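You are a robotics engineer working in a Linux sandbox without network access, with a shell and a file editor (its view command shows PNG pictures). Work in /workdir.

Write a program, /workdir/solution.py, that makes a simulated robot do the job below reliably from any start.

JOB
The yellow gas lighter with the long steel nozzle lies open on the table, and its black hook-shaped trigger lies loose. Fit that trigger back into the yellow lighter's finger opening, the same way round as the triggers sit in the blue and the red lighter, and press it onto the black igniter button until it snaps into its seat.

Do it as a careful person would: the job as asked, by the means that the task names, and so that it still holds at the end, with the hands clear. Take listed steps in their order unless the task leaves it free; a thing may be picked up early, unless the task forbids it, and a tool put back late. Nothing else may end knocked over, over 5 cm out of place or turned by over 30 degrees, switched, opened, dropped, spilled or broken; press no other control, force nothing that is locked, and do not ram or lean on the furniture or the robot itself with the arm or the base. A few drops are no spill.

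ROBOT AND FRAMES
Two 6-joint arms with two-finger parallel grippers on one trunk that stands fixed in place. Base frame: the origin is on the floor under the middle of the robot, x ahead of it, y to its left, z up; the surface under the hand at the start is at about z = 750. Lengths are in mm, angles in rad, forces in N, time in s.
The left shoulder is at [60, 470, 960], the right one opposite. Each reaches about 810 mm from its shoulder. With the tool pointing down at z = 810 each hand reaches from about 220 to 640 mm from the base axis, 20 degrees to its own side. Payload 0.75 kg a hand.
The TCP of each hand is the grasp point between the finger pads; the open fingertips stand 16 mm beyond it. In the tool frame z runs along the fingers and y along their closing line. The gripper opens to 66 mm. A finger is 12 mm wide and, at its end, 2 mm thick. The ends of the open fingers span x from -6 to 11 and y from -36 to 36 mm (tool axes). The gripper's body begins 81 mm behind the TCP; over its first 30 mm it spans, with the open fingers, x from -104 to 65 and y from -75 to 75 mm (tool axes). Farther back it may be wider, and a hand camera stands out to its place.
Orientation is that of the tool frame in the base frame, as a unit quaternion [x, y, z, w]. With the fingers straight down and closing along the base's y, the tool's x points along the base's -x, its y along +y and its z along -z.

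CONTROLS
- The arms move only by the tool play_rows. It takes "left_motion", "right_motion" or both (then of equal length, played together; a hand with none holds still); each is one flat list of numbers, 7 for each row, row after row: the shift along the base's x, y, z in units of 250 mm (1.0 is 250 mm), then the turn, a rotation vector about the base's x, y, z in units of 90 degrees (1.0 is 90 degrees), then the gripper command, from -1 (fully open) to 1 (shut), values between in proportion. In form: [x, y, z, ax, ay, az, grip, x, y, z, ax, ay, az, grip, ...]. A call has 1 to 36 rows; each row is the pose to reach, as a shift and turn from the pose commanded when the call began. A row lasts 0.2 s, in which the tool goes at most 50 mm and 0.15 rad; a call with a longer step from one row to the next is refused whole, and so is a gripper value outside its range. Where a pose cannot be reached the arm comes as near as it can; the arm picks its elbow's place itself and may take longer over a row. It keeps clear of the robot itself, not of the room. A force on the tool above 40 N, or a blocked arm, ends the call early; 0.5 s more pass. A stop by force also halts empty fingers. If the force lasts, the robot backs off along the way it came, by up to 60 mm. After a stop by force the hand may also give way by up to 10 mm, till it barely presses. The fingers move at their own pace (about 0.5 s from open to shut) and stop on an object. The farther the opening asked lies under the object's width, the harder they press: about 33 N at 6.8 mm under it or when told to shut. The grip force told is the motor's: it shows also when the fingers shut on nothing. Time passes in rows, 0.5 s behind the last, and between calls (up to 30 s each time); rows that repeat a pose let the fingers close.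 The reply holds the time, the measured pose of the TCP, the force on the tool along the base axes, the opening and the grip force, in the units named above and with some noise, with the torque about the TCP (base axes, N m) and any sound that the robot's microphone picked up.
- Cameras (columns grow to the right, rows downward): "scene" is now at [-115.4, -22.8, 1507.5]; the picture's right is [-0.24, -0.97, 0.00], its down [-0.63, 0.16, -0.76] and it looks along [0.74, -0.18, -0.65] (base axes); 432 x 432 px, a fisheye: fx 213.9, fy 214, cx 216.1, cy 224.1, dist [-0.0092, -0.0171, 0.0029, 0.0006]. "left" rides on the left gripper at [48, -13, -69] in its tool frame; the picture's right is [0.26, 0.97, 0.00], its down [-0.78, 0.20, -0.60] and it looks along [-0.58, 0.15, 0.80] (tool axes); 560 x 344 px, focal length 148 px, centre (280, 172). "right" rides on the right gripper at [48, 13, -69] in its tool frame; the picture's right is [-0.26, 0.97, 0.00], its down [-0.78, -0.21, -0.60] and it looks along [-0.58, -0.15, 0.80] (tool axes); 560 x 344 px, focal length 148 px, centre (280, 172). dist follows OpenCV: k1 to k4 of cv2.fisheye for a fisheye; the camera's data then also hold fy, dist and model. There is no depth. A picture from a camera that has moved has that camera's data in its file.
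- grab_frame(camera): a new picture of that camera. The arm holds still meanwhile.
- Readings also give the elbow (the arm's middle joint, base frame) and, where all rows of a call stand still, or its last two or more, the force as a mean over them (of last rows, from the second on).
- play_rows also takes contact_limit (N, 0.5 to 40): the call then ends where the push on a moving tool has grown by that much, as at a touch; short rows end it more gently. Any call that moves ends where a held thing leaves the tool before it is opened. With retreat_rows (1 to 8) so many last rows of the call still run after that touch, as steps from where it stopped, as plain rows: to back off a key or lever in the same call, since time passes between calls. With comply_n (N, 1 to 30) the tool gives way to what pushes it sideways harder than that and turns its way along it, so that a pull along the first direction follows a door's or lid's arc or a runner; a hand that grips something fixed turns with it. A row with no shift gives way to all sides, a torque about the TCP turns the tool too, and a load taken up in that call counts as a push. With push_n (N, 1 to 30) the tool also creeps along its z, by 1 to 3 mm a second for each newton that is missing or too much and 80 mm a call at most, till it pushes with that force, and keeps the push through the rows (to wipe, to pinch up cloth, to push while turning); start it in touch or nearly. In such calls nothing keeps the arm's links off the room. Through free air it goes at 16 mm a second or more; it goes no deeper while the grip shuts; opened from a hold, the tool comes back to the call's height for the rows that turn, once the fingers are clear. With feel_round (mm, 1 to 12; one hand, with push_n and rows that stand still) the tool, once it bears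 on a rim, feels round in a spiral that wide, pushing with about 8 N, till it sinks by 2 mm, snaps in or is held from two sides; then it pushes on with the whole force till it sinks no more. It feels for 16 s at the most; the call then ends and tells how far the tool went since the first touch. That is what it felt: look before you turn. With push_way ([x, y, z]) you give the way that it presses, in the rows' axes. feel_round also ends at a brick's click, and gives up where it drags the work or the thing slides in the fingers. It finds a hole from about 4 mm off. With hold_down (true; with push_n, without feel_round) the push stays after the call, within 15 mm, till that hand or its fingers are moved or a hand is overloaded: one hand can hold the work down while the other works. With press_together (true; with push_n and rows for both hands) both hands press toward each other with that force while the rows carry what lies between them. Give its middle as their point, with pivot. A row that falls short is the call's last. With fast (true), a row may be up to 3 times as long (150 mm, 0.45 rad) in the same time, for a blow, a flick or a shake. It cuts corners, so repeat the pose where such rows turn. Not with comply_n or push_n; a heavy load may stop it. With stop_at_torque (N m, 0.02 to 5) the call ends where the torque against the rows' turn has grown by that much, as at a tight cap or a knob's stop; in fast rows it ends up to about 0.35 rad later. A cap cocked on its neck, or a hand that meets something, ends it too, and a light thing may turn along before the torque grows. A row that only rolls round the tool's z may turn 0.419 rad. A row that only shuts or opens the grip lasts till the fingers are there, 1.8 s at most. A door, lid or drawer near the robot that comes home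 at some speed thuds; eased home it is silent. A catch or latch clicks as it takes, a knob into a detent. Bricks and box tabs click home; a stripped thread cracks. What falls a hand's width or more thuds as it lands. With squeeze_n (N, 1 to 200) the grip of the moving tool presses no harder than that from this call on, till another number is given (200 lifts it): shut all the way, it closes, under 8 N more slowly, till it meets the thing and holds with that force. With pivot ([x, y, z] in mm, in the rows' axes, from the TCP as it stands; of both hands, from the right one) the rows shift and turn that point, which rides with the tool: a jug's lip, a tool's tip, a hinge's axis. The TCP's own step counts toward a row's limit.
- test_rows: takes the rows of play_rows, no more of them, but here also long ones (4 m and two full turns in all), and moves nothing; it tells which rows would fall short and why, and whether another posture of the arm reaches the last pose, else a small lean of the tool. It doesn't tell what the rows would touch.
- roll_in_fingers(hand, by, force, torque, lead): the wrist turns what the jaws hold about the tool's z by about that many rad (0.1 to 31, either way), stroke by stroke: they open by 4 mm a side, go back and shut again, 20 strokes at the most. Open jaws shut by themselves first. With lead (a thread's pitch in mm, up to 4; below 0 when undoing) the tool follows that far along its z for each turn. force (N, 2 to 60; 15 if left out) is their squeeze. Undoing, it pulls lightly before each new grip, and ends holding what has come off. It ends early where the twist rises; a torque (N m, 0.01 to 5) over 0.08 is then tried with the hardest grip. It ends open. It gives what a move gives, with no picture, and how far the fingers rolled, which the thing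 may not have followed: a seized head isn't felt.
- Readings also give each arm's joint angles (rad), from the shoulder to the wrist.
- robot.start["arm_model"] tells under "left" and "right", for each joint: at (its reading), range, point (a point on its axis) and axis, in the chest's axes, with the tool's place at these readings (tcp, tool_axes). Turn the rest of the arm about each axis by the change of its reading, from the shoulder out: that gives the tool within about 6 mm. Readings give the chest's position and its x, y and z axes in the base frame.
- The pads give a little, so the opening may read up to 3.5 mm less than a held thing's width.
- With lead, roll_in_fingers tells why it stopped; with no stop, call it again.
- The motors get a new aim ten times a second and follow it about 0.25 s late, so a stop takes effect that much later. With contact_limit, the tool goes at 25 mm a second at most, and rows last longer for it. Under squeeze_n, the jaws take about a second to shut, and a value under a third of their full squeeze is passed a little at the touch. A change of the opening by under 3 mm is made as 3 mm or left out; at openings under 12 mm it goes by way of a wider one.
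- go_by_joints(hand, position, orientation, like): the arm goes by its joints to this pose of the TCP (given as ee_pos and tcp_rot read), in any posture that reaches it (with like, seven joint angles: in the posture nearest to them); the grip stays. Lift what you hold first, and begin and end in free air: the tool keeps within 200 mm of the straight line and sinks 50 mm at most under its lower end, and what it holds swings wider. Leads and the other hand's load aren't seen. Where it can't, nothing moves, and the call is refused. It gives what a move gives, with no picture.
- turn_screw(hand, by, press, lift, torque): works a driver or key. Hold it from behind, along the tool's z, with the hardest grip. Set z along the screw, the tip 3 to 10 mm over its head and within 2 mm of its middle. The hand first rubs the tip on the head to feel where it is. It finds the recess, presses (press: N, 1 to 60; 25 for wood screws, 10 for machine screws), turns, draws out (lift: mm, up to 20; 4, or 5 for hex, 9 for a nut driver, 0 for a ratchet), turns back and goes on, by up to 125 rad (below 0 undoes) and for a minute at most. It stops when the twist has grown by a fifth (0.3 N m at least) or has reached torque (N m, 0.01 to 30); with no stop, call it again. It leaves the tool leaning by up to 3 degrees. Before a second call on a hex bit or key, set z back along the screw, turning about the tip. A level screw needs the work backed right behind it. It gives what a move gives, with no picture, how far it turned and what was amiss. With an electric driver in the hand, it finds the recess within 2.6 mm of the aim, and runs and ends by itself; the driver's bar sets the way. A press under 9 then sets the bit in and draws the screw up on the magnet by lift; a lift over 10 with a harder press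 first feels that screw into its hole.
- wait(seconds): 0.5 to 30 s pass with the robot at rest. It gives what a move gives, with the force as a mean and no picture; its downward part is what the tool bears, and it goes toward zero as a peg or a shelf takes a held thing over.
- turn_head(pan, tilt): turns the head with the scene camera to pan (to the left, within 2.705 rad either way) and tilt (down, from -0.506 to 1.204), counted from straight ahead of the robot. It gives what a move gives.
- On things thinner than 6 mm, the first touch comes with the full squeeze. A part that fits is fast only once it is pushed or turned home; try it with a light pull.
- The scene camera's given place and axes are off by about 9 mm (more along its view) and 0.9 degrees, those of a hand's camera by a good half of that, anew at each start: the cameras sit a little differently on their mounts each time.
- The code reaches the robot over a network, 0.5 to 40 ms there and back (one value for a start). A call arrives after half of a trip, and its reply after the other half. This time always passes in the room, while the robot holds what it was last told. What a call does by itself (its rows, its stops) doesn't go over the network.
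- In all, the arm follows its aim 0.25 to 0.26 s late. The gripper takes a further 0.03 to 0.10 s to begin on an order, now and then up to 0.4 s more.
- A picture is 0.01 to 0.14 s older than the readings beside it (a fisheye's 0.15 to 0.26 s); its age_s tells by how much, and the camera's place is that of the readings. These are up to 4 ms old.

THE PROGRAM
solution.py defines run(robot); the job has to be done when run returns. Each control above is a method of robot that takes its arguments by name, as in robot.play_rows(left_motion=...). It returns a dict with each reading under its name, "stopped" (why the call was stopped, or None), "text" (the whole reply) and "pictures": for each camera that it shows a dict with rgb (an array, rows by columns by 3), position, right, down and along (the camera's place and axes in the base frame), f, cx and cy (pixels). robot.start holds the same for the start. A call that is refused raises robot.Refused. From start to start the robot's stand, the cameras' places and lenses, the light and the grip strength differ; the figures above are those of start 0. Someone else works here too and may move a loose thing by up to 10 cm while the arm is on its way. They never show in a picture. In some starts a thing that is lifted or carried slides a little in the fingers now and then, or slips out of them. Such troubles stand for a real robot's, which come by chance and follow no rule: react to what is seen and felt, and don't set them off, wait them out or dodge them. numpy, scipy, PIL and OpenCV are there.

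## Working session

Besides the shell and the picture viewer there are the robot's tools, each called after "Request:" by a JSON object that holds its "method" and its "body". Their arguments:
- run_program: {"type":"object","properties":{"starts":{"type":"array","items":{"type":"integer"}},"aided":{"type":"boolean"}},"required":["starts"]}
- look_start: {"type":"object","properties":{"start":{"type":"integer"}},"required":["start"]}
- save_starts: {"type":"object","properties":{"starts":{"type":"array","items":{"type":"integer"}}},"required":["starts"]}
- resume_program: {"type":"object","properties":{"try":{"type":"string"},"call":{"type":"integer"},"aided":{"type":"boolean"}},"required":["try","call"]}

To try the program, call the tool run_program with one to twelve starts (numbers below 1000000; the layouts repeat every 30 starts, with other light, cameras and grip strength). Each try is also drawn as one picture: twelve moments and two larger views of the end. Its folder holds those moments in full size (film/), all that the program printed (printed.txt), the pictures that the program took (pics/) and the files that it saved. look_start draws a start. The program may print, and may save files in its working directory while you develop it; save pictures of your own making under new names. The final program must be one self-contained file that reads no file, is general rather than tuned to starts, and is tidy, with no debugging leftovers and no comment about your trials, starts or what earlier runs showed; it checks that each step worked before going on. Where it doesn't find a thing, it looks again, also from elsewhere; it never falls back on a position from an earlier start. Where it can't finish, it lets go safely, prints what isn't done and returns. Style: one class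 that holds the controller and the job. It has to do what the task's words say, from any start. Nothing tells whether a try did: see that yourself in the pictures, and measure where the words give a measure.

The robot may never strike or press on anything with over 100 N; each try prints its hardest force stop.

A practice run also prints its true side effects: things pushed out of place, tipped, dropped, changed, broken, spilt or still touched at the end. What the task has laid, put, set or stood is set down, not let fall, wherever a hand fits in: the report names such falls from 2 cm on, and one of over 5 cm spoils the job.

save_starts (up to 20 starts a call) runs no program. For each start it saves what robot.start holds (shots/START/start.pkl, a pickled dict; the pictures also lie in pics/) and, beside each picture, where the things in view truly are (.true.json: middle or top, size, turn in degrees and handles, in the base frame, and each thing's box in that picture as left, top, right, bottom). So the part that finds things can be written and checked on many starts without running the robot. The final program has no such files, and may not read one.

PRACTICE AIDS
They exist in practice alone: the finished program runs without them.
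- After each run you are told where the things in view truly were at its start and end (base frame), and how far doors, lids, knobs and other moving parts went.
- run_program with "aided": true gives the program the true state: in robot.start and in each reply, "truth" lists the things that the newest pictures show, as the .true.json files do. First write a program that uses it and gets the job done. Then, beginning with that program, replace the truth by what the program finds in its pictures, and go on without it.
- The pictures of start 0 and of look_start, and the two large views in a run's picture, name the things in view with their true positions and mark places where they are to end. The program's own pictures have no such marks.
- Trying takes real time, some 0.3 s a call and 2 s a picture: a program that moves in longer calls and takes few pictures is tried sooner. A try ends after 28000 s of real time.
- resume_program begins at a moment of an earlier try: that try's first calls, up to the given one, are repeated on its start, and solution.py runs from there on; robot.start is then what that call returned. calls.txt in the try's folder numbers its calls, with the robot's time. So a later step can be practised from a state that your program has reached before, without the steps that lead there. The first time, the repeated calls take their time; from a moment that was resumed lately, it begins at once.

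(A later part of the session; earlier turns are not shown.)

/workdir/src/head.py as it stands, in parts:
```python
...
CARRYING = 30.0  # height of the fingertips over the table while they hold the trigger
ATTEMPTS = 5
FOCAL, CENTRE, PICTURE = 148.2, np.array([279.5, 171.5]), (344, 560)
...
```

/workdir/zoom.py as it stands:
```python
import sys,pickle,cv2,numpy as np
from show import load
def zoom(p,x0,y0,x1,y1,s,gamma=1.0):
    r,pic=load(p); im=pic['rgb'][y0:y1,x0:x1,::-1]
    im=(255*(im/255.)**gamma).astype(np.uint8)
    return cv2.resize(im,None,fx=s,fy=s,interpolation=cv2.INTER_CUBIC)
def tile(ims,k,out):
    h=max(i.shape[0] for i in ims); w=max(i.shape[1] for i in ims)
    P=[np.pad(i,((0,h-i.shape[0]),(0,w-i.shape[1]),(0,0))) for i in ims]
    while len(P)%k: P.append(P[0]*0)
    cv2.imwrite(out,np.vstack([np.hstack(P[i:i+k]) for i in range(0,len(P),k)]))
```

```bash
cd /workdir/src; cat job.py; cat dbg.py r1.py r2.py
```

```text
    def calibrate(self, hand):
        """Find how the hand's camera sits on its mount, from the open fingers in its picture."""
        for place in [None] + LOOKOUTS[hand]:
            self.visit(hand, place)
            mount, share = find_mount(self.picture(hand), hand, self.width(hand))
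            if share > 0.75:
                self.mount[hand] = mount
                return
        raise Setback(f"the {hand} camera doesn't show its fingers")

    def visit(self, hand, place):
        if place is not None:
            self.travel(hand, frame(place, DOWN[:3, :3]))

    def search(self, find, name):
        """Look for a thing from where the hands are, then from above each part of the table."""
        for places in [(None, None)] + list(zip(*LOOKOUTS.values())):
            for hand, place in zip(HANDS, places):
                self.visit(hand, place)
                found = find(*self.look(hand))
                if found is not None:
                    return found
        raise Setback(f"the {name} is nowhere to be seen")

    @staticmethod
    def follow(view, guess, fit_near, find, name):
        """A thing's pose in a new view: near its last one, else anywhere."""
        found = best([fit_near(*view, guess)])
        found = find(*view) if found is None else found
        if found is None:
            raise Setback(f"the {name} is no longer where it was")
        return found

    def seat(self):
        return self.lighter @ SEAT

    def see_lighter(self, view, limit=12):
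        """Update the lighter's pose and return its seat, which may have moved by this much."""
        before, self.lighter = self.seat(), self.follow(view, self.lighter, fit_lighter, find_lighter, "lighter")
        if size(gap(before, self.seat())[:3]) > limit:
            raise Setback("the lighter has moved")
        return self.seat()

    def see_trigger(self, hand, limit):
        """Update the loose trigger's pose, which may have moved by this much."""
        view = self.look(hand)
        before, self.trigger = self.trigger, self.follow(view, self.trigger, fit_trigger, find_trigger, "trigger")
        self.trigger[:3, 3] += (self.stretch[hand] - 1) * gap(view[2], self.trigger)[:3]
        if size(gap(before, self.trigger)[:3]) > limit:
            raise Setback("the trigger has moved")
        return self.trigger

    def see_held(self, hand):
        """Update the trigger's place in the fingers. Returns the view, with the trigger hidden in it."""
        image, hidden, eye = self.look(hand)
        found = fit_trigger(image, hidden, eye, self.pose(hand) @ self.held, (1.5, 1.5, 0.2, 4, 1, 4), 0.4, shift(-6.3, 8, 1))
        if found is None or not 8.5 < self.width(hand) < 14.5:
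            raise Setback("the trigger isn't held as it should be")
        self.held = inv(self.pose(hand)) @ found[0]
        return image, hidden | cv2.dilate(silhouette(TRIGGER, inv(eye) @ found[0]), np.ones((5, 5))), eye

    def see_laid(self, hand):
        """The trigger's pose in the lighter's frame if it lies on the lighter, else None."""
        view = self.look(hand)
        self.see_lighter(view, 40)
        found = find_laid_trigger(*view, self.lighter)
        return None if found is None else inv(self.lighter) @ found

    # The job

    def choose(self, stance, best_side, places):
        """The hand, and its stance to the trigger, that reaches these places of the trigger with most ease."""
        _, hand, side, lean = min(
            (sum(self.strain(hand, place @ stance(side, lean)) for place in places) + abs(lean) / 2 + 6 * (side != best_side),
             hand, side, lean) for hand in HANDS for side in (1, -1) for lean in range(-30, 31, 5))
        return hand, stance(side, lean)

    def hover(self, hand, stance):
        """Bring a hand over the seat and see from close by how the trigger lies there, if it does."""
        self.travel(hand, self.seat() @ shift(z=50) @ stance)
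        return self.see_laid(hand)

    def feel_table(self, hand):
        """Rest the fingertips on the table beside the trigger, and learn from that how far away it truly is."""
        def clearance():
            tips = apply(self.pose(hand), [(x, y * self.width(hand) / 2, 0) for x in (-5, 5) for y in (-1, 1)])
            return apply(inv(self.trigger), tips)[:, 2].min() + TRIGGER_REST

        self.touch(hand, -self.trigger[:3, 2], clearance())
        self.see_trigger(hand, 6)
        if abs(clearance()) > 6:
            raise Setback("the fingers didn't reach the table beside the trigger")
        self.stretch[hand] *= 1 - clearance() / (inv(self.trigger) @ self.pose(hand) @ self.mount[hand])[2, 3]

    def straddle_on_table(self, hand, stance):
        self.travel(hand, self.trigger @ shift(z=60) @ stance)
        self.grip(hand, 30)
        self.move(hand, self.see_trigger(hand, 40) @ shift(z=35) @ stance, 8)
        self.poise(hand, self.see_trigger(hand, 12) @ stance, 20)
        self.land(hand, lambda: self.see_trigger(hand, 8) @ shift(z=7) @ stance, 2.2, 3)
        self.feel_table(hand)
        self.land(hand, lambda: self.see_trigger(hand, 8) @ stance, 1.1, 1.1)
        self.home = self.trigger

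    def straddle_on_lighter(self, hand, stance, laid):
        def locate(height):
            self.see_lighter(self.look(hand), 6)
            self.trigger = self.lighter @ levelled(laid)
            return self.trigger @ shift(z=height) @ stance

        self.grip(hand, 20)
        self.move(hand, locate(30), 8)
        self.poise(hand, locate(0), 20)
        self.land(hand, lambda: locate(8), 1.5, 2.5)
        self.land(hand, lambda: locate(0), 1.3, 1.1)

    def pick(self, hand):
        """Grip the trigger's hook, which lies between the fingers, and lift it."""
        self.held = inv(self.pose(hand)) @ self.trigger
        self.grip(hand, 0)
        self.see_held(hand)
        self.creep(hand, (0, 0, 12))
        self.rise(hand, CARRYING)
        self.see_held(hand)

    def release(self, hand):
        self.grip(hand, 17)
        self.held = None
        self.creep(hand, (0, 0, 14))

    def insert(self, hand, stance):
        """Carry the trigger over the opening, lower it into the mouth of its seat and let go."""
        def goal(seat, place):
            slant = coords(stance @ self.held)
            if size(slant[3:5]) > 0.14:
                raise Setback("the trigger has tipped in the fingers")
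            level = frame(self.held[:3, 3], stance[:3, :3].T @ turn((0, 0, slant[5])))
            return seat @ shift(*place) @ inv(level)

        def locate(place, limit=12):
            return goal(self.see_lighter(self.see_held(hand), limit), place)

        def lower(place):
            for _ in range(3):
                self.creep(hand, gap(self.pose(hand), goal(self.seat(), place))[:3] * (0.5, 0.5, 1))
                if gap(goal(self.seat(), place), self.pose(hand))[2] < 1:
                    return True
            return False

        self.move(hand, goal(self.seat(), (0, 0, CARRYING - 6)), 10)
        self.poise(hand, locate((0, 0, 5), 30), 17)
        for aside in (-0.3, -1):  # the long stub has to pass beside the igniter button
            self.land(hand, lambda: locate((0, aside, 8)), 0.9, 1.5)
            if lower((0, aside, 2)):
                break
        self.release(hand)

    def fit_in(self, laid):
        """Take the trigger from the table, or from where it lies askew on the lighter, and put it into the opening."""
        if laid is None:
            self.trigger = self.search(find_trigger, "trigger")
            hand, stance = self.choose(holding, -1, [self.trigger, self.seat()])
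            self.hover(hand, stance)
            self.straddle_on_table(hand, stance)
        else:
            hand, stance = self.choose(holding, -1, [self.lighter @ levelled(laid), self.seat(), self.home])
            closer = self.hover(hand, stance)
            self.straddle_on_lighter(hand, stance, laid if closer is None else closer)
        self.pick(hand)
        self.insert(hand, stance)
        self.pressed = False

    def press(self, hand, stance):
        """Press on the trigger with the fingertips, harder and harder, until it snaps in."""
        self.grip(hand, 4)
        self.move(hand, self.seat() @ shift(z=30) @ stance, 8)
        self.poise(hand, self.see_lighter(self.look(hand)) @ stance, 19)
        self.land(hand, lambda: self.see_lighter(self.look(hand)) @ shift(z=7.5) @ stance, 1.2, 2)
        down, depth = -self.lighter[:3, 2], 0
        self.pressed = True
        self.creep(hand, down * (apply(inv(self.seat()), (self.pose(hand) @ inv(stance))[:3, 3])[2] - 2))
        try:
            while not self.snapped and depth < 64 and self.force(hand) @ -down < 34:
                self.bear(hand, down, 4)
                depth += 4
            self.bear(hand, down, -depth)
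        except Setback as error:
            print(f"Setback: {error}")
        self.creep(hand, (0, 0, 14))
        self.rise(hand, 50)
        self.grip(hand, 40)
        if not self.snapped:
            raise Setback("the trigger didn't snap in")

    def attempt(self):
        """Do what is left of the job, going by what is seen."""
        for hand in HANDS:
            if hand not in self.mount:
                self.calibrate(hand)
        self.lighter = self.search(find_lighter, "yellow lighter")
        presser = self.choose(pressing, 1, [self.seat()])
        if not self.snapped:
            laid = None if self.home is None else self.hover(*presser)
            if self.pressed or not is_at_seat(laid, 2.8, 0.14):
                self.fit_in(laid)
                if not is_at_seat(self.hover(*presser), 2.8, 0.14):
                    raise Setback("the trigger doesn't lie on its seat")
        if not self.snapped:
            self.press(*presser)
        if not is_at_seat(self.hover(*presser), 2, 0.1):
            self.snapped = False
            raise Setback("the trigger isn't seen in its seat")

    def put_back(self, hand):
        """Set the held trigger down where it lay on the table."""
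        goal = self.home @ inv(self.held)
        self.rise(hand, CARRYING)
        self.move(hand, shift(z=CARRYING - 2) @ goal, 10)
        self.poise(hand, goal, 8)
        self.touch(hand, np.array([0, 0, -1]), gap(goal, self.pose(hand))[2])

    def withdraw(self):
        """Put back what a hand still holds, then lift and open both."""
        for hand in HANDS:
            if self.held is not None and self.opening[hand] == 0:
                if self.width(hand) > 3:
                    self.succeeds(lambda: self.put_back(hand))
                self.release(hand)
            self.rise(hand, 70)
            if self.opening[hand] != OPEN:
                self.grip(hand, OPEN)

    def stand_back(self):
        self.withdraw()
        for hand in HANDS:
            self.park(hand)

    def succeeds(self, *steps):
        try:
            for step in steps:
                step()
        except (Setback, self.robot.Refused) as error:
            print(f"Setback: {error}")
            return False
        return True

    def run(self):
        done = any(self.succeeds(self.withdraw, self.attempt) for _ in range(ATTEMPTS))
        clear = any(self.succeeds(self.stand_back) for _ in range(3))
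        print("The trigger has snapped into its seat." if done else "Not done: the trigger hasn't snapped into its seat.")
        if not clear:
            print("Not done: the hands couldn't be drawn back.")



import pickle, traceback
np.set_printoptions(precision=1, suppress=True, linewidth=170)
def deg(T): return np.r_[T[:3,3], np.degrees(rotvec(T[:3,:3]))]
_print=print
def log(*a):
    with open('log.txt','a') as f: _print(*a,file=f)
def print(*a):
    t=" ".join(map(str,a)); _print(t[:70] if t.startswith(("Setb","The")) else t); log(t)
class Dbg(TriggerFitter):
    def __init__(s, robot):
        s.n=0; s.calls=0; s.log=[]; s.stance=np.eye(4); s.sum=[]; super().__init__(robot)
    def note(s, reply):
        s.calls+=1
        if reply.get('heard') or reply.get('stopped'): log('   call',s.calls,'HEARD',reply.get('heard'),'STOPPED',reply.get('stopped')); s.sum.append('%s@%d'%(reply.get('heard') or 'STOP',s.calls))
        return super().note(reply)
    def keep(s,tag):
        pickle.dump({k:v for k,v in s.__dict__.items() if k!='robot'},open(f'state_{tag}_{s.calls}.pkl','wb')); log('KEPT',tag,'after call',s.calls)
    def load(s,path):
        r=s.robot; s.__dict__.update(pickle.load(open(path,'rb'))); s.robot=r; s.state.update(r.start)
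    def look(s,hand):
        v=super().look(hand); s.n+=1
        pickle.dump(dict(rgb=v[0][...,:3].astype(np.uint8),hand=hand,pose=s.pose(hand),mount=s.mount[hand],width=s.width(hand),truth=s.state.get('truth'),call=s.calls,lighter=s.lighter,trigger=s.trigger,held=s.held),open(f'view_{s.n:03d}_{hand}.pkl','wb'))
        return v
    def true(s,name):
        c=[t for t in s.state.get('truth',[]) if t['name']==name and (t['centre'][0]<530 or t['centre'][1]>-200)]
        return c[0] if c else None
    def tru(s):
        t=s.true('lighter trigger'); b=s.true('yellow lighter igniter button'); l=s.true('gas lighter')
        if t and l:
            d=spin(z=-l['yaw'])[:3,:3]@(np.array(t['centre'])-l['centre'])
            return 'TRUE rel %s yaw %.0f tilt %s %s L %s %.0f'%(d.round(1),t['yaw']-l['yaw']+100.7,t['tilt'],t['foot_top_z'],l['centre'][:2],l['yaw'])
        return 'TRUE %s %s'%(t and (t['centre'],t['yaw'],t['tilt']),l and (l['centre'],l['yaw'])) if t or l else ''
    def search(s,find,name):
        r=super().search(find,name); log(s.calls,'v%d'%s.n,'found',name,deg(r),s.tru()); return r
    def choose(s,f,side,places):
        h,st=super().choose(f,side,places); s.stance=st; z=st[:3,2]; lean=round(np.degrees(np.arctan2(z[1],-z[2]))); side=int(np.sign(st[1,0]))
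        log(s.calls,'choose',h,'side',side,'lean',lean,[round(s.strain(h,p@st)) for p in places]); s.sum.append('%s%+d/%d'%(h[0],side,lean)); return h,st
    def see_lighter(s,view,*a):
        b=s.seat()
        try: return super().see_lighter(view,*a)
        finally: log(s.calls,'v%d'%s.n,'lighter',deg(s.lighter),'moved %.1f'%size(gap(b,s.seat())[:3]),s.tru())
    def see_trigger(s,h,*a):
        b=s.trigger.copy()
        try: return super().see_trigger(h,*a)
        finally: log(s.calls,'v%d'%s.n,'trigger',deg(s.trigger),'moved %.1f'%size(gap(b,s.trigger)[:3]),'hand',deg(inv(s.trigger)@s.pose(h)@inv(s.stance)),s.tru())
    def see_held(s,h):
        r=super().see_held(h); log(s.calls,'v%d'%s.n,'held',deg(inv(s.held)@inv(s.stance)),'w',s.width(h),'seat',deg(inv(s.seat())@s.pose(h)@s.held)); return r
    def see_laid(s,h):
        r=super().see_laid(h); e=None if r is None else deg(inv(SEAT)@r); log(s.calls,'v%d'%s.n,'laid',e); s.last_laid=e; return r
    def hover(s,h,stance):
        s.stance=stance; r=super().hover(h,stance)
        if r is not None: s.sum.append('seat%s'%s.last_laid[[0,1,4,5]])
        return r
    def straddle_on_table(s,h,stance):
        s.keep('table'); return super().straddle_on_table(h,stance)
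    def straddle_on_lighter(s,h,stance,l):
        s.keep('repick'); s.sum.append('REPICK'); return super().straddle_on_lighter(h,stance,l)
    def insert(s,h,stance):
        s.keep('insert'); s.offset=s.offsets.pop(0) if s.offsets else np.eye(4)
        try: return super().insert(h,stance)
        finally: s.offset=np.eye(4)
    offset=np.eye(4); offsets=[]
    def seat(s): return super().seat()@s.offset
    def release(s,h):
        s.keep('release'); e=None if s.held is None else deg(inv(s.seat())@s.pose(h)@s.held); log(s.calls,'release at',e); s.sum.append('rel%s'%e[:3]); super().release(h); s.look(h); log(s.calls,'v%d'%s.n,'released',s.tru()); s.sum.append(' '.join(s.tru()[9:].split()).split(' [7')[0])
    def feel_table(s,h):
        super().feel_table(h); log(s.calls,'stretch %.3f'%s.stretch[h])
    def press(s,h,stance):
        s.stance=stance; s.keep('press'); return super().press(h,stance)
    def put_back(s,h):
        s.sum.append('PUTBACK'); return super().put_back(h)
    def withdraw(s):
        s.keep('withdraw'); return super().withdraw()
    def bear(s,h,way,d):
        if d<0: s.sum.append('press%d/%.0fN'%(-d,s.force(h)[2]))
        super().bear(h,way,d); R=s.lighter[:3,:3].T
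        log(s.calls,'bear',d,'at',deg(inv(s.seat())@s.pose(h)@inv(s.stance))[:3],'F',R@s.force(h))
    def land(s,h,loc,*a):
        E=[]
        def f():
            g=loc(); E.append(gap(g,s.pose(h))); return g
        try: return super().land(h,f,*a)
        finally: log(s.calls,'  land',*[e[:3] for e in E[1:]],np.degrees(E[-1][3:]) if E else ''); s.sum.append('L%d'%(len(E)-1))
    def creep(s,h,o):
        p=s.pose(h); super().creep(h,o); log(s.calls,'  creep',np.array(o),'got',gap(p,s.pose(h))[:3])
    def touch(s,h,*a):
        n=s.calls; p=s.pose(h); r=super().touch(h,*a); log(s.calls,'  touch',s.calls-n,gap(p,s.pose(h))[:3],s.pose(h)[:3,3],'F',s.force(h)); return r
    def play(s,hand,path):
        q=s.angles(hand); l=s.lead[hand].copy(); super().play(hand,path)
        s.log.append(dict(hand=hand,q0=q,path=np.array(path),q1=s.angles(hand),lead=l,lead1=s.lead[hand].copy(),F=s.force(hand),call=s.calls))
        pickle.dump(s.log,open('plays.pkl','wb'))

def run(robot):
    c=Dbg(robot)
    try: c.run()
    except Exception: print(traceback.format_exc())
    print(*c.sum)
def run(robot):
    c=Dbg(robot); rng=np.random.default_rng(int(robot.start['left_ee_pos'][0]*10+robot.start['right_ee_pos'][0]*1000))
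    a=rng.uniform(0,6.28); r=rng.uniform(3,8)
    c.offsets=[shift(r*np.cos(a),r*np.sin(a),10)@spin(z=rng.uniform(-15,15))]
    try: c.run()
    except Exception: print(traceback.format_exc())
    print(*c.sum)
```

```bash
cd /workdir; cp -r src src_058; sed -i 's/^ATTEMPTS = 5/ATTEMPTS = 8/' src/head.py; ./mk.sh head.py arm.py job.py dbg.py r1.py
```

```text
(no output)
```

Request:
{"method": "run_program", "body": {"starts": [100,101,102,103,104,105,106,107], "aided": true}}

```text
start 100: the program ran to its end; ended at 131 s after 102 calls; force stops 0; side effects: none; picture: runs/059_start100/film.png
truly, at the start (base frame, mm): tape roll middle [622.0, 345.0, 763.0], turned -70.0 degrees; lighter cover middle [598.0, 184.0, 755.0], turned 58.0 degrees; tweezers middle [555.0, 476.0, 754.0], turned -8.0 degrees; yellow lighter gas lever middle [316.0, 101.0, 761.0], slid to -0.0 (shut 0.0, open 4.0); lighter trigger middle [435.0, 13.0, 754.0], turned -90.0 degrees; gas lighter middle [381.0, 105.0, 757.0], turned 0.0 degrees; ignition wire middle [355.0, 108.0, 761.0]; tape tile middle [685.0, 425.0, 751.0], turned -82.0 degrees; pliers middle [548.0, 562.0, 758.0], turned -22.0 degrees; lace mat middle [650.0, 100.0, 750.0], its own corners [[526.0, 273.0, 750.0], [526.0, -73.0, 750.0], [774.0, -74.0, 750.0], [774.0, 273.0, 750.0]], 100% lying open; small screwdriver middle [625.0, -7.0, 758.0], turned 51.0 degrees; lighter cover middle [575.0, -243.0, 764.0], turned 3.0 degrees; gas lighter middle [631.0, -240.0, 757.0], turned 3.0 degrees
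truly, at the end (base frame, mm): yellow lighter igniter button middle [325.0, 117.0, 759.0], slid to -0.0 (shut 0.0, open 4.0); yellow lighter gas lever middle [314.0, 107.0, 761.0], slid to -0.0 (shut 0.0, open 4.0); lighter trigger middle [348.0, 110.0, 759.0], turned -111.0 degrees; ignition wire middle [352.0, 111.0, 757.0]; gas hose middle [345.0, 109.0, 756.0]; gas lighter middle [379.0, 107.0, 757.0], turned -3.0 degrees; yellow lighter flame lever middle [304.0, 95.0, 759.0], turned to 0.0 degrees (shut -14.0, open 14.0); lighter cover middle [585.0, -317.0, 764.0], turned -4.0 degrees; lighter cover middle [575.0, -243.0, 764.0], turned 3.0 degrees; gas lighter middle [642.0, -320.0, 757.0], turned -4.0 degrees; gas lighter middle [631.0, -240.0, 757.0], turned 3.0 degrees; candle snuffer middle [536.0, -517.0, 766.0], turned -78.0 degrees; tape roll middle [622.0, 345.0, 763.0], turned -70.0 degrees; lighter cover middle [598.0, 184.0, 755.0], turned 58.0 degrees; lighter collar middle [647.0, -246.0, 759.0], turned 5.0 degrees; sponge middle [630.0, -560.0, 766.0]
truly, parts that move: yellow lighter gas lever slides from 0 (shut) to 4 (open) mm: -0 at the start, -0 to -0 on the way, -0 at the end; yellow lighter igniter button slides from 0 (shut) to 4 (open) mm: -0 at the start, -0 to 0.1 on the way, -0 at the end; yellow lighter flame lever turns from -14 (shut) to 14 (open) degrees: 0 at the start, 0 to 0 on the way, 0 at the end
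The trigger has snapped into its seat.
l+1/0 l-1/-5 L1 L4 L3 L2 rel[-0.1  0.1  1.6] [-31. 0.5 2. ] yaw -8 tilt 5 seat[ 0.1 -0.1  3.3 -1.4] L5 snap@89 press32/24N seat[-0.1  0.3  1.6 -0.6]

start 101: the program ran to its end; ended at 318 s after 171 calls; force stops 0; side effects: none; picture: runs/059_start101/film.png
truly, at the start (base frame, mm): yellow lighter igniter button middle [327.0, 61.0, 759.0], slid to -0.0 (shut 0.0, open 4.0); ignition wire middle [355.0, 58.0, 761.0]; gas hose middle [348.0, 55.0, 756.0]; gas lighter middle [381.0, 55.0, 757.0], turned 0.0 degrees; yellow lighter gas lever middle [316.0, 51.0, 761.0], slid to -0.0 (shut 0.0, open 4.0); lighter cover middle [575.0, -293.0, 764.0], turned 3.0 degrees; gas lighter middle [631.0, -290.0, 757.0], turned 3.0 degrees; lighter trigger middle [598.0, -289.0, 759.0], turned -90.0 degrees; lighter trigger middle [435.0, -37.0, 754.0], turned -90.0 degrees; lighter cover middle [585.0, -367.0, 764.0], turned -4.0 degrees; small screwdriver middle [625.0, -57.0, 758.0], turned 51.0 degrees; lighter cover middle [598.0, 134.0, 755.0], turned 58.0 degrees; lighter collar middle [647.0, -296.0, 759.0], turned 5.0 degrees; lighter trigger middle [608.0, -365.0, 759.0], turned -90.0 degrees; gas lighter middle [641.0, -370.0, 757.0], turned -4.0 degrees; lighter collar middle [656.0, -378.0, 759.0], turned -2.0 degrees
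truly, at the end (base frame, mm): yellow lighter igniter button middle [326.0, 62.0, 759.0], slid to -0.0 (shut 0.0, open 4.0); yellow lighter gas lever middle [315.0, 52.0, 761.0], slid to -0.0 (shut 0.0, open 4.0); lighter cover middle [575.0, -293.0, 764.0], turned 3.0 degrees; lighter trigger middle [349.0, 57.0, 759.0], turned -108.0 degrees; ignition wire middle [354.0, 58.0, 757.0]; gas hose middle [347.0, 55.0, 756.0]; gas lighter middle [380.0, 56.0, 757.0], turned 0.0 degrees; lighter cover middle [585.0, -367.0, 764.0], turned -4.0 degrees; yellow lighter flame lever middle [306.0, 39.0, 759.0], turned to 0.0 degrees (shut -14.0, open 14.0); gas lighter middle [631.0, -290.0, 757.0], turned 3.0 degrees; gas lighter middle [641.0, -370.0, 757.0], turned -4.0 degrees; tape roll middle [622.0, 295.0, 763.0], turned -70.0 degrees; candle snuffer middle [536.0, -567.0, 766.0], turned -78.0 degrees; lighter cover middle [598.0, 134.0, 755.0], turned 58.0 degrees; lighter collar middle [647.0, -296.0, 759.0], turned 5.0 degrees; small screwdriver middle [625.0, -57.0, 758.0], turned 51.0 degrees
truly, parts that move: yellow lighter igniter button slides from 0 (shut) to 4 (open) mm: -0 at the start, -0 to 0.1 on the way, -0 at the end; yellow lighter gas lever slides from 0 (shut) to 4 (open) mm: -0 at the start, -0 to -0 on the way, -0 at the end; yellow lighter flame lever turns from -14 (shut) to 14 (open) degrees: 0 at the start, 0 to 0 on the way, 0 at the end; tweezer arm turns from 0 (shut) to 4 (open) degrees: -0 at the start, -0 to -0 on the way, -0 at the end
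Setback: the lighter is no longer where it was
Setback: the trigger isn't held as it should be
The trigger has snapped into its seat.
l+1/0 r-1/20 l+1/0 l-1/-20 L1 L3 rel[101.7 -80.9  -0.5] [ 57. -92. -3.] yaw 37 tilt 0 l+1/0 r-1/20 L1 L2 L2 rel[-0.5  0.7  2.1] [-31. 1. 3.] yaw -8 tilt 5 seat[-0.2 -0.6  6.1 -2.9] L1 snap@157 press24/16N seat[-0.1 -0.   3.4 -0.5]

start 102: the program ran to its end; ended at 139 s after 89 calls; force stops 0; side effects: none; picture: runs/059_start102/film.png
truly, at the start (base frame, mm): lighter trigger middle [385.0, 13.0, 754.0], turned -90.0 degrees; ignition wire middle [305.0, 108.0, 761.0]; gas lighter middle [331.0, 105.0, 757.0], turned 0.0 degrees; lighter cover middle [548.0, 184.0, 755.0], turned 58.0 degrees; small screwdriver middle [575.0, -7.0, 758.0], turned 51.0 degrees; lighter cover middle [525.0, -243.0, 764.0], turned 3.0 degrees; lighter trigger middle [548.0, -239.0, 759.0], turned -90.0 degrees; gas lighter middle [581.0, -240.0, 757.0], turned 3.0 degrees; tape roll middle [572.0, 345.0, 763.0], turned -70.0 degrees; lighter cover middle [535.0, -317.0, 764.0], turned -4.0 degrees; lighter collar middle [597.0, -246.0, 759.0], turned 5.0 degrees; lace mat middle [600.0, 100.0, 750.0], its own corners [[476.0, 273.0, 750.0], [476.0, -73.0, 750.0], [724.0, -74.0, 750.0], [724.0, 273.0, 750.0]], 100% lying open; lighter collar middle [640.0, -16.0, 759.0], turned -174.0 degrees; gas lighter middle [592.0, -320.0, 757.0], turned -4.0 degrees; tweezers middle [505.0, 476.0, 754.0], turned -8.0 degrees; tape tile middle [635.0, 425.0, 751.0], turned -82.0 degrees
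truly, at the end (base frame, mm): yellow lighter igniter button middle [277.0, 111.0, 759.0], slid to -0.0 (shut 0.0, open 4.0); lighter cover middle [535.0, -317.0, 764.0], turned -4.0 degrees; lighter trigger middle [299.0, 106.0, 759.0], turned -106.0 degrees; lighter cover middle [525.0, -243.0, 764.0], turned 3.0 degrees; ignition wire middle [303.0, 106.0, 756.0]; yellow lighter gas lever middle [266.0, 100.0, 761.0], slid to -0.0 (shut 0.0, open 4.0); gas hose middle [297.0, 104.0, 755.0]; gas lighter middle [331.0, 104.0, 757.0], turned 0.0 degrees; yellow lighter flame lever middle [257.0, 87.0, 759.0], turned to 0.0 degrees (shut -14.0, open 14.0); gas lighter middle [592.0, -320.0, 757.0], turned -4.0 degrees; gas lighter middle [581.0, -240.0, 757.0], turned 3.0 degrees; lighter trigger middle [558.0, -315.0, 759.0], turned -90.0 degrees; lighter trigger middle [548.0, -239.0, 759.0], turned -90.0 degrees; candle snuffer middle [486.0, -517.0, 766.0], turned -78.0 degrees; tape roll middle [572.0, 345.0, 763.0], turned -70.0 degrees; lighter cover middle [548.0, 184.0, 755.0], turned 58.0 degrees
truly, parts that move: yellow lighter igniter button slides from 0 (shut) to 4 (open) mm: -0 at the start, -0 to 0.1 on the way, -0 at the end; yellow lighter gas lever slides from 0 (shut) to 4 (open) mm: -0 at the start, -0 to -0 on the way, -0 at the end; tweezer arm turns from 0 (shut) to 4 (open) degrees: -0 at the start, -0 to -0 on the way, -0 at the end; yellow lighter flame lever turns from -14 (shut) to 14 (open) degrees: 0 at the start, 0 to 0 on the way, 0 at the end
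The trigger has snapped into its seat.
l+1/0 l-1/0 L1 L1 L1 rel[-0.2  0.7  2.8] [-30. 2. 3.] yaw -8 tilt 12 seat[ 1.   1.1 10.  -0.5] L1 press40/37N snap@78 seat[-0.5  0.7  3.   1.3]

start 103: the program ran to its end; ended at 126 s after 85 calls; force stops 0; side effects: none; picture: runs/059_start103/film.png
truly, at the start (base frame, mm): ignition wire middle [355.0, 8.0, 761.0]; yellow lighter gas lever middle [316.0, 1.0, 761.0], slid to -0.0 (shut 0.0, open 4.0); gas hose middle [348.0, 5.0, 756.0]; gas lighter middle [381.0, 5.0, 757.0], turned 0.0 degrees; yellow lighter flame lever middle [307.0, -12.0, 759.0], turned to 0.0 degrees (shut -14.0, open 14.0); lighter trigger middle [435.0, -87.0, 754.0], turned -90.0 degrees; lighter cover middle [575.0, -343.0, 764.0], turned 3.0 degrees; small screwdriver middle [625.0, -107.0, 758.0], turned 51.0 degrees; gas lighter middle [631.0, -340.0, 757.0], turned 3.0 degrees; lighter trigger middle [598.0, -339.0, 759.0], turned -90.0 degrees; lighter cover middle [598.0, 84.0, 755.0], turned 58.0 degrees; lighter cover middle [585.0, -417.0, 764.0], turned -4.0 degrees; tape roll middle [622.0, 245.0, 763.0], turned -70.0 degrees; lighter collar middle [646.0, -346.0, 759.0], turned 5.0 degrees; gas lighter middle [641.0, -420.0, 757.0], turned -4.0 degrees; lighter trigger middle [608.0, -415.0, 759.0], turned -90.0 degrees
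truly, at the end (base frame, mm): yellow lighter igniter button middle [326.0, 13.0, 759.0], slid to -0.0 (shut 0.0, open 4.0); tweezers middle [555.0, 376.0, 754.0], turned -8.0 degrees; lighter cover middle [575.0, -343.0, 764.0], turned 3.0 degrees; pliers middle [548.0, 462.0, 758.0], turned -22.0 degrees; lighter cover middle [585.0, -417.0, 764.0], turned -4.0 degrees; gas lighter middle [631.0, -340.0, 757.0], turned 3.0 degrees; yellow lighter flame lever middle [305.0, -10.0, 759.0], turned to 0.0 degrees (shut -14.0, open 14.0); gas lighter middle [641.0, -420.0, 757.0], turned -4.0 degrees; yellow lighter gas lever middle [314.0, 3.0, 761.0], slid to -0.0 (shut 0.0, open 4.0); lighter trigger middle [349.0, 7.0, 759.0], turned -110.0 degrees; ignition wire middle [353.0, 8.0, 757.0]; gas hose middle [346.0, 5.0, 756.0]; gas lighter middle [380.0, 5.0, 757.0], turned -1.0 degrees; tape roll middle [622.0, 245.0, 763.0], turned -70.0 degrees; lighter collar middle [646.0, -346.0, 759.0], turned 5.0 degrees; small screwdriver middle [625.0, -107.0, 758.0], turned 51.0 degrees
truly, parts that move: yellow lighter gas lever slides from 0 (shut) to 4 (open) mm: -0 at the start, -0 to -0 on the way, -0 at the end; yellow lighter flame lever turns from -14 (shut) to 14 (open) degrees: 0 at the start, 0 to 0 on the way, 0 at the end; yellow lighter igniter button slides from 0 (shut) to 4 (open) mm: -0 at the start, -0 to 0.2 on the way, -0 at the end; tweezer arm turns from 0 (shut) to 4 (open) degrees: -0 at the start, -0 to -0 on the way, -0 at the end
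The trigger has snapped into its seat.
l+1/0 r-1/5 L2 L1 L4 rel[-0.6  0.1  2.6] [-31. 2. 3.] yaw -9 tilt 3 seat[ 0.7 -0.5  1.7 -1.8] L2 snap@71 press28/14N seat[ 0.  -0.3 -1.  -1.3]

start 104: the program ran to its end; ended at 443 s after 298 calls; force stops 2, the hardest at 40 N; side effects: none; picture: runs/059_start104/film.png
truly, at the start (base frame, mm): lighter trigger middle [435.0, 13.0, 754.0], turned -90.0 degrees; tape roll middle [622.0, 345.0, 763.0], turned -70.0 degrees; lighter cover middle [598.0, 184.0, 755.0], turned 58.0 degrees; lighter cover middle [575.0, -243.0, 764.0], turned 3.0 degrees; ignition wire middle [355.0, 108.0, 761.0]; small screwdriver middle [625.0, -7.0, 758.0], turned 51.0 degrees; gas lighter middle [631.0, -240.0, 757.0], turned 3.0 degrees; gas lighter middle [381.0, 105.0, 757.0], turned 0.0 degrees; lighter trigger middle [598.0, -239.0, 759.0], turned -90.0 degrees; tweezers middle [555.0, 476.0, 754.0], turned -8.0 degrees; gas hose middle [348.0, 105.0, 756.0]; tweezer arm middle [550.0, 481.0, 754.0], turned to -0.0 degrees (shut 0.0, open 4.0); lighter cover middle [585.0, -317.0, 764.0], turned -4.0 degrees; lace mat middle [650.0, 100.0, 750.0], its own corners [[526.0, 273.0, 750.0], [526.0, -73.0, 750.0], [774.0, -74.0, 750.0], [774.0, 273.0, 750.0]], 100% lying open; lighter collar middle [647.0, -246.0, 759.0], turned 5.0 degrees; tape tile middle [685.0, 425.0, 751.0], turned -82.0 degrees
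truly, at the end (base frame, mm): yellow lighter igniter button middle [324.0, 113.0, 759.0], slid to -0.0 (shut 0.0, open 4.0); yellow lighter gas lever middle [313.0, 103.0, 761.0], slid to -0.0 (shut 0.0, open 4.0); lighter trigger middle [347.0, 108.0, 759.0], turned -109.0 degrees; ignition wire middle [351.0, 108.0, 757.0]; gas hose middle [344.0, 106.0, 755.0]; gas lighter middle [378.0, 106.0, 757.0], turned -1.0 degrees; yellow lighter flame lever middle [303.0, 90.0, 759.0], turned to 0.0 degrees (shut -14.0, open 14.0); lighter cover middle [585.0, -317.0, 764.0], turned -4.0 degrees; lighter cover middle [575.0, -243.0, 764.0], turned 3.0 degrees; gas lighter middle [642.0, -320.0, 757.0], turned -4.0 degrees; gas lighter middle [631.0, -240.0, 757.0], turned 3.0 degrees; tape roll middle [622.0, 345.0, 763.0], turned -70.0 degrees; candle snuffer middle [536.0, -517.0, 766.0], turned -78.0 degrees; lighter cover middle [598.0, 184.0, 755.0], turned 58.0 degrees; lighter collar middle [647.0, -246.0, 759.0], turned 5.0 degrees; tape tile middle [685.0, 425.0, 751.0], turned -82.0 degrees
truly, parts that move: tweezer arm turns from 0 (shut) to 4 (open) degrees: -0 at the start, -0 to -0 on the way, -0 at the end; yellow lighter igniter button slides from 0 (shut) to 4 (open) mm: -0 at the start, -0 to 0.3 on the way, -0 at the end; yellow lighter gas lever slides from 0 (shut) to 4 (open) mm: -0 at the start, -0 to -0 on the way, -0 at the end; yellow lighter flame lever turns from -14 (shut) to 14 (open) degrees: 0 at the start, 0 to 0 on the way, 0 at the end
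Setback: the trigger doesn't lie on its seat
Setback: the trigger has tipped in the fingers
Setback: the left arm was stopped in row 28 (left hand): the force on 
Setback: the left arm was stopped in row 3 (left hand): the force on t
Setback: row 1 steps farther than a row can; nothing moved
Setback: row 1 steps farther than a row can; nothing moved
The trigger has snapped into its seat.
l+1/0 l-1/-5 L2 L3 L4 rel[ 1.7 -2.6  3. ] [-30. -1. 3.] yaw -5 tilt 12 seat[ 1.5 -2.7  1.1  1.4] l+1/0 seat[ 1.7 -2.7 -2.   2.5] l-1/0 seat[ 1.5 -2.6  3.2  2. ] REPICK L2 L3 PUTBACK STOP@93 rel[  82.9 -102.    27.5] [ 60. -89. -3.] yaw 25 tilt 0 STOP@97 l+1/0 l-1/-20 L2 L1 L2 PUTBACK rel[ 85.1 -96.3  -5.4] [ 63. -92. -3.] yaw 23 tilt 0 l+1/0 l-1/-20 L2 L3 L2 PUTBACK rel[  89.6 -100.1   -5.9] [ 66. -95. -3.] yaw 20 tilt 0 l+1/0 l-1/-20 L4 L1 L2 rel[-0.4 -0.8  2.7] [-32. 1. 2.] yaw -8 tilt 6 seat[-0.3  0.   7.5 -0.6] L2 snap@283 press28/23N seat[-0.   0.1  0.6 -0.6]

start 105: the program ran to its end; ended at 227 s after 150 calls; force stops 0; side effects: none; picture: runs/059_start105/film.png
truly, at the start (base frame, mm): ignition wire middle [355.0, 58.0, 761.0]; yellow lighter gas lever middle [316.0, 51.0, 761.0], slid to -0.0 (shut 0.0, open 4.0); lighter trigger middle [435.0, -37.0, 754.0], turned -90.0 degrees; gas lighter middle [381.0, 55.0, 757.0], turned 0.0 degrees; gas hose middle [348.0, 55.0, 756.0]; yellow lighter flame lever middle [307.0, 38.0, 759.0], turned to 0.0 degrees (shut -14.0, open 14.0); small screwdriver middle [625.0, -57.0, 758.0], turned 51.0 degrees; lighter cover middle [598.0, 135.0, 755.0], turned 58.0 degrees; lighter cover middle [575.0, -293.0, 764.0], turned 3.0 degrees; lighter trigger middle [598.0, -289.0, 759.0], turned -90.0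 degrees; gas lighter middle [631.0, -290.0, 757.0], turned 3.0 degrees; tape roll middle [622.0, 295.0, 763.0], turned -70.0 degrees; lighter cover middle [585.0, -366.0, 764.0], turned -4.0 degrees; lighter collar middle [690.0, -66.0, 759.0], turned -174.0 degrees; lace mat middle [650.0, 50.0, 750.0], its own corners [[526.0, 223.0, 750.0], [526.0, -123.0, 750.0], [774.0, -123.0, 750.0], [774.0, 223.0, 750.0]], 100% lying open; tweezers middle [555.0, 426.0, 754.0], turned -8.0 degrees
truly, at the end (base frame, mm): yellow lighter igniter button middle [325.0, 60.0, 759.0], slid to -0.0 (shut 0.0, open 4.0); lighter cover middle [575.0, -293.0, 764.0], turned 3.0 degrees; yellow lighter gas lever middle [314.0, 50.0, 761.0], slid to -0.0 (shut 0.0, open 4.0); lighter trigger middle [348.0, 54.0, 759.0], turned -109.0 degrees; lighter cover middle [585.0, -366.0, 764.0], turned -4.0 degrees; ignition wire middle [353.0, 55.0, 757.0]; gas hose middle [346.0, 52.0, 756.0]; gas lighter middle [379.0, 53.0, 757.0], turned 0.0 degrees; yellow lighter flame lever middle [305.0, 37.0, 759.0], turned to 0.0 degrees (shut -14.0, open 14.0); pliers middle [548.0, 513.0, 758.0], turned -22.0 degrees; gas lighter middle [631.0, -290.0, 757.0], turned 3.0 degrees; gas lighter middle [642.0, -370.0, 757.0], turned -4.0 degrees; tape roll middle [622.0, 295.0, 763.0], turned -70.0 degrees; candle snuffer middle [536.0, -566.0, 766.0], turned -78.0 degrees; lighter collar middle [647.0, -296.0, 759.0], turned 6.0 degrees; lighter cover middle [598.0, 135.0, 755.0], turned 58.0 degrees
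truly, parts that move: yellow lighter gas lever slides from 0 (shut) to 4 (open) mm: -0 at the start, -0 to -0 on the way, -0 at the end; yellow lighter flame lever turns from -14 (shut) to 14 (open) degrees: 0 at the start, 0 to 0 on the way, 0 at the end; tweezer arm turns from 0 (shut) to 4 (open) degrees: -0 at the start, -0 to -0 on the way, -0 at the end; yellow lighter igniter button slides from 0 (shut) to 4 (open) mm: -0 at the start, -0 to -0 on the way, -0 at the end
Setback: the right hand doesn't come to rest where it should
The trigger has snapped into its seat.
l+1/0 r-1/15 L1 L2 L8 PUTBACK rel[ 93.3 -78.9  -5.8] [ 55. -90. -3.] yaw 13 tilt 0 l+1/0 r-1/15 L1 L1 L4 rel[-1.2 -1.2  0.8] [-31. 1. 2.] yaw -8 tilt 6 seat[-0.4 -0.6  4.  -1.3] L3 snap@136 press16/12N seat[ 0.1 -0.1 -1.8 -0.7]

start 106: the program ran to its end; ended at 139 s after 91 calls; force stops 0; side effects: none; picture: runs/059_start106/film.png
truly, at the start (base frame, mm): lighter trigger middle [385.0, 13.0, 754.0], turned -90.0 degrees; lighter cover middle [525.0, -243.0, 764.0], turned 3.0 degrees; small screwdriver middle [575.0, -7.0, 758.0], turned 51.0 degrees; lighter trigger middle [548.0, -239.0, 759.0], turned -90.0 degrees; gas lighter middle [581.0, -240.0, 757.0], turned 3.0 degrees; tape roll middle [572.0, 345.0, 763.0], turned -70.0 degrees; lighter cover middle [535.0, -317.0, 764.0], turned -4.0 degrees; lighter cover middle [548.0, 184.0, 755.0], turned 58.0 degrees; tweezers middle [505.0, 476.0, 754.0], turned -8.0 degrees; lighter collar middle [597.0, -246.0, 759.0], turned 5.0 degrees; gas lighter middle [331.0, 105.0, 757.0], turned 0.0 degrees; gas lighter middle [592.0, -320.0, 757.0], turned -4.0 degrees; lighter collar middle [640.0, -16.0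, 759.0], turned -174.0 degrees; lighter collar middle [606.0, -328.0, 759.0], turned -2.0 degrees; pliers middle [498.0, 562.0, 758.0], turned -22.0 degrees; tape tile middle [635.0, 425.0, 751.0], turned -82.0 degrees
truly, at the end (base frame, mm): yellow lighter igniter button middle [276.0, 113.0, 759.0], slid to -0.0 (shut 0.0, open 4.0); ignition wire middle [303.0, 108.0, 757.0]; lighter trigger middle [299.0, 108.0, 759.0], turned -110.0 degrees; lighter cover middle [535.0, -317.0, 764.0], turned -4.0 degrees; gas hose middle [296.0, 106.0, 756.0]; yellow lighter gas lever middle [265.0, 104.0, 761.0], slid to -0.0 (shut 0.0, open 4.0); gas lighter middle [330.0, 105.0, 757.0], turned -2.0 degrees; lighter cover middle [525.0, -243.0, 764.0], turned 3.0 degrees; yellow lighter flame lever middle [255.0, 91.0, 759.0], turned to 0.0 degrees (shut -14.0, open 14.0); gas lighter middle [592.0, -320.0, 757.0], turned -4.0 degrees; lighter trigger middle [558.0, -315.0, 759.0], turned -90.0 degrees; gas lighter middle [581.0, -240.0, 757.0], turned 3.0 degrees; lighter trigger middle [548.0, -239.0, 759.0], turned -90.0 degrees; tape roll middle [572.0, 345.0, 763.0], turned -70.0 degrees; candle snuffer middle [486.0, -517.0, 766.0], turned -78.0 degrees; lighter cover middle [548.0, 184.0, 755.0], turned 58.0 degrees
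truly, parts that move: yellow lighter gas lever slides from 0 (shut) to 4 (open) mm: -0 at the start, -0 to -0 on the way, -0 at the end; yellow lighter flame lever turns from -14 (shut) to 14 (open) degrees: 0 at the start, 0 to 0 on the way, 0 at the end; yellow lighter igniter button slides from 0 (shut) to 4 (open) mm: -0 at the start, -0 to 0.1 on the way, -0 at the end
The trigger has snapped into its seat.
l+1/0 l-1/0 L1 L2 L1 rel[ 0.1 -0.4  1.7] [-31.1 1.9 3. ] yaw -8 tilt 5 seat[-0.1 -0.2  7.9 -2.4] L2 snap@78 press28/24N seat[ 0.2  0.1  2.2 -0.7]

start 107: the program ran to its end; ended at 137 s after 104 calls; force stops 0; side effects: none; picture: runs/059_start107/film.png
truly, at the start (base frame, mm): lighter trigger middle [435.0, -87.0, 754.0], turned -90.0 degrees; yellow lighter flame lever middle [307.0, -12.0, 759.0], turned to 0.0 degrees (shut -14.0, open 14.0); ignition wire middle [355.0, 8.0, 761.0]; gas lighter middle [381.0, 5.0, 757.0], turned 0.0 degrees; yellow lighter gas lever middle [316.0, 1.0, 761.0], slid to -0.0 (shut 0.0, open 4.0); gas hose middle [348.0, 5.0, 756.0]; small screwdriver middle [625.0, -107.0, 758.0], turned 51.0 degrees; lighter cover middle [575.0, -343.0, 764.0], turned 3.0 degrees; lighter trigger middle [598.0, -339.0, 759.0], turned -90.0 degrees; gas lighter middle [631.0, -340.0, 757.0], turned 3.0 degrees; lighter cover middle [598.0, 84.0, 755.0], turned 58.0 degrees; lighter cover middle [585.0, -417.0, 764.0], turned -4.0 degrees; lighter collar middle [690.0, -116.0, 759.0], turned -174.0 degrees; lighter collar middle [646.0, -346.0, 759.0], turned 5.0 degrees; lighter trigger middle [608.0, -415.0, 759.0], turned -90.0 degrees; gas lighter middle [641.0, -420.0, 757.0], turned -4.0 degrees
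truly, at the end (base frame, mm): yellow lighter igniter button middle [322.0, 9.0, 759.0], slid to -0.0 (shut 0.0, open 4.0); lighter cover middle [575.0, -343.0, 764.0], turned 3.0 degrees; pliers middle [548.0, 462.0, 758.0], turned -22.0 degrees; lighter cover middle [585.0, -417.0, 764.0], turned -4.0 degrees; gas lighter middle [631.0, -340.0, 757.0], turned 3.0 degrees; lighter trigger middle [598.0, -339.0, 759.0], turned -90.0 degrees; gas lighter middle [641.0, -420.0, 757.0], turned -4.0 degrees; yellow lighter flame lever middle [302.0, -14.0, 759.0], turned to 0.0 degrees (shut -14.0, open 14.0); lighter trigger middle [608.0, -415.0, 759.0], turned -90.0 degrees; yellow lighter gas lever middle [311.0, -1.0, 761.0], slid to -0.0 (shut 0.0, open 4.0); gas lighter middle [376.0, 3.0, 757.0], turned 0.0 degrees; lighter trigger middle [345.0, 4.0, 759.0], turned -108.0 degrees; ignition wire middle [350.0, 5.0, 757.0]; tape roll middle [622.0, 245.0, 763.0], turned -70.0 degrees; gas hose middle [343.0, 2.0, 756.0]; small screwdriver middle [625.0, -107.0, 758.0], turned 51.0 degrees
truly, parts that move: yellow lighter flame lever turns from -14 (shut) to 14 (open) degrees: 0 at the start, 0 to 0 on the way, 0 at the end; yellow lighter gas lever slides from 0 (shut) to 4 (open) mm: -0 at the start, -0 to -0 on the way, -0 at the end; yellow lighter igniter button slides from 0 (shut) to 4 (open) mm: -0 at the start, -0 to 0.1 on the way, -0 at the end; tweezer arm turns from 0 (shut) to 4 (open) degrees: -0 at the start, -0 to -0 on the way, -0 at the end
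The trigger has snapped into its seat.
r+1/0 r-1/0 L2 L3 L6 L2 rel[0.7 0.5 3.9] [-31. 0.5 2. ] yaw -9 tilt 4 seat[ 0.5 -0.4  6.8 -2.7] L2 snap@91 press40/21N seat[ 0.2  0.   2.3 -1.4]
```

```bash
cd /workdir; cat lg.py; cat sv.py; python3 lg.py 059_start101 0 80 | cut -c1-220
```

```text
import sys,re,glob
t=open(sorted(glob.glob(f'runs/{sys.argv[1]}'))[0]+'/log.txt').read()
t=re.sub(r'(\d)\.0\b',r'\1',t); t=re.sub(r'(\d)\.(?=[ \]])',r'\1',t); t=re.sub(r' +',' ',t).replace('[ ','[').replace(' ]',']').replace('TRUE ','T ')
a,b=(int(sys.argv[2]),int(sys.argv[3])) if len(sys.argv)>3 else (0,9999); n=0
for l in t.split('\n'):
    m=re.match(r'(\d+) ',l)
    if m: n=int(m.group(1))
    if a<=n<=b and (len(sys.argv)<5 or re.search(sys.argv[4],l)): print(l)
import sys,pickle,cv2,numpy as np,glob
from zoom import tile
def show(paths,s=1.5,k=2,out='v/a.png',crop=None,gamma=.7):
    ims=[]
    for p in paths:
        v=pickle.load(open(p,'rb')); im=(255*(v['rgb'][:,:,::-1]/255)**gamma).astype(np.uint8)
        if crop: im=im[crop[1]:crop[3],crop[0]:crop[2]]
        im=cv2.resize(im,None,fx=s,fy=s,interpolation=cv2.INTER_CUBIC); cv2.putText(im,p.split('/')[-1][:-4]+' c%d'%v['call'],(5,18),0,.6,(0,0,255),2); ims.append(im)
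    tile(ims,k,out)
if __name__=='__main__':
    run=sorted(glob.glob(f'runs/{sys.argv[1]}*'))[0]; s=float(sys.argv[2]); k=int(sys.argv[3]); crop=None if sys.argv[4]=='-' else eval(sys.argv[4])
    show([glob.glob(f'{run}/view_{int(n):03d}*')[0] for n in sys.argv[5:]],s,k,crop=crop)
KEPT withdraw after call 0
8 v3 found yellow lighter [381.5 67.1 755.6 -0.3 -0.5 -0.8] T rel [54 -92 -3] yaw 11 tilt 0 [750, 758] L [381, 55] 0
8 choose left side 1 lean 0 [0]
9 v4 found trigger [432.2 -24.7 748.6 1 0.3 11.3] T rel [54 -92 -3] yaw 11 tilt 0 [750, 758] L [381, 55] 0
9 choose right side -1 lean 20 [0, 0]
15 v5 lighter [381.5 67.1 755.6 -0.3 -0.5 -0.8] moved 0 T rel [54 -92 -3] yaw 11 tilt 0 [750, 758] L [381, 55] 0
Setback: the lighter is no longer where it was
KEPT withdraw after call 15
23 v8 found yellow lighter [381.9 67.1 755.6 -1.1 0.1 -0.8] T rel [54 -92 -3] yaw 11 tilt 0 [750, 758] L [381, 55] 0
23 choose left side 1 lean 0 [0]
28 v11 found trigger [431.8 -23.8 750.6 1.3 0.4 12] T rel [54 -92 -3] yaw 11 tilt 0 [750, 758] L [381, 55] 0
28 choose left side -1 lean -20 [0, 0]
31 v12 lighter [378.4 58.1 748.1 -0.7 2 -1.9] moved 11 T rel [54 -92 -3] yaw 11 tilt 0 [750, 758] L [381, 55] 0
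31 v12 laid None
KEPT table after call 31
35 v13 trigger [433.2 -31.1 752.3 1.5 -1.3 10.6] moved 7.6 hand [1.3 8.6 55.8 0.4 1.6 1.2] T rel [54 -92 -3] yaw 11 tilt 0 [750, 758] L [381, 55] 0
37 v14 trigger [434.3 -31.8 754.3 3.2 -1.8 11] moved 2.4 hand [-1.7 1.2 34.5 -1.7 0.5 -0.4] T rel [54 -92 -3] yaw 11 tilt 0 [750, 758] L [381, 55] 0
39 v15 trigger [435.2 -31.5 753 4.1 -2.7 10.9] moved 1.6 hand [-0.6 1.8 21 1.8 -0.1 -1.8] T rel [54 -92 -3] yaw 11 tilt 0 [750, 758] L [381, 55] 0
41 v16 trigger [435.5 -32.1 753.5 3.8 -3.7 11.1] moved 0.8 hand [1.6 -0 9.7 0.5 0.5 -0.3] T rel [54 -92 -3] yaw 11 tilt 0 [750, 758] L [381, 55] 0
41 land [1.4 0.1 3] [0.4 0.6 -0.3]
42 touch 1 [1 0.7 -12.9] [429.5 -24.2 750.4] F [7.2 -8.1 10.1]
43 v17 trigger [435.9 -33 752.2 3.8 -4.6 11.4] moved 1.6 hand [1.7 0.8 -1.5 -1.7 0.5 0] T rel [54 -92 -3] yaw 11 tilt 0 [750, 758] L [381, 55] 0
43 stretch 0.998
44 v18 trigger [435.9 -33 752.4 3.9 -5.3 11.4] moved 0.2 hand [1.7 0.7 -1.8 -1.8 1.2 -0] T rel [54 -92 -3] yaw 11 tilt 0 [750, 758] L [381, 55] 0
46 v19 trigger [436 -32.8 752.7 4.8 -4 11.3] moved 0.4 hand [-1.3 0.9 -1.6 -1.6 -1.1 0.3] T rel [54 -92 -3] yaw 11 tilt 0 [750, 758] L [381, 55] 0
48 v20 trigger [436 -32.3 752.9 5 -4.4 11.3] moved 0.5 hand [-0.4 0.4 -1.3 -1.7 -0.8 0.4] T rel [54 -92 -3] yaw 11 tilt 0 [750, 758] L [381, 55] 0
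50 v21 trigger [436.1 -32.5 752.7 5 -4.8 11.2] moved 0.3 hand [0.1 -0.3 0.5 -1.7 -0.5 0.6] T rel [54 -92 -3] yaw 11 tilt 0 [750, 758] L [381, 55] 0
50 land [-1.4 0.7 -2] [-0.4 0.4 -1.7] [0.1 -0.4 0.2] [-1.6 -0.9 0.4]
Setback: the trigger isn't held as it should be
KEPT withdraw after call 52
KEPT release after call 52
52 release at [101.7 -80.9 -0.5 5.4 -6.5 18.7]
54 creep [0 0 14] got [0.9 -0.2 14.6]
55 v23 released T rel [57 -92 -3] yaw 37 tilt 0 [750, 758] L [381, 55] 0
77 v29 found yellow lighter [380.5 46.8 753.3 2.5 -0.4 -3.1] T rel [57 -92 -3] yaw 37 tilt 0 [750, 758] L [381, 55] 0
77 choose left side 1 lean 0 [0]
```

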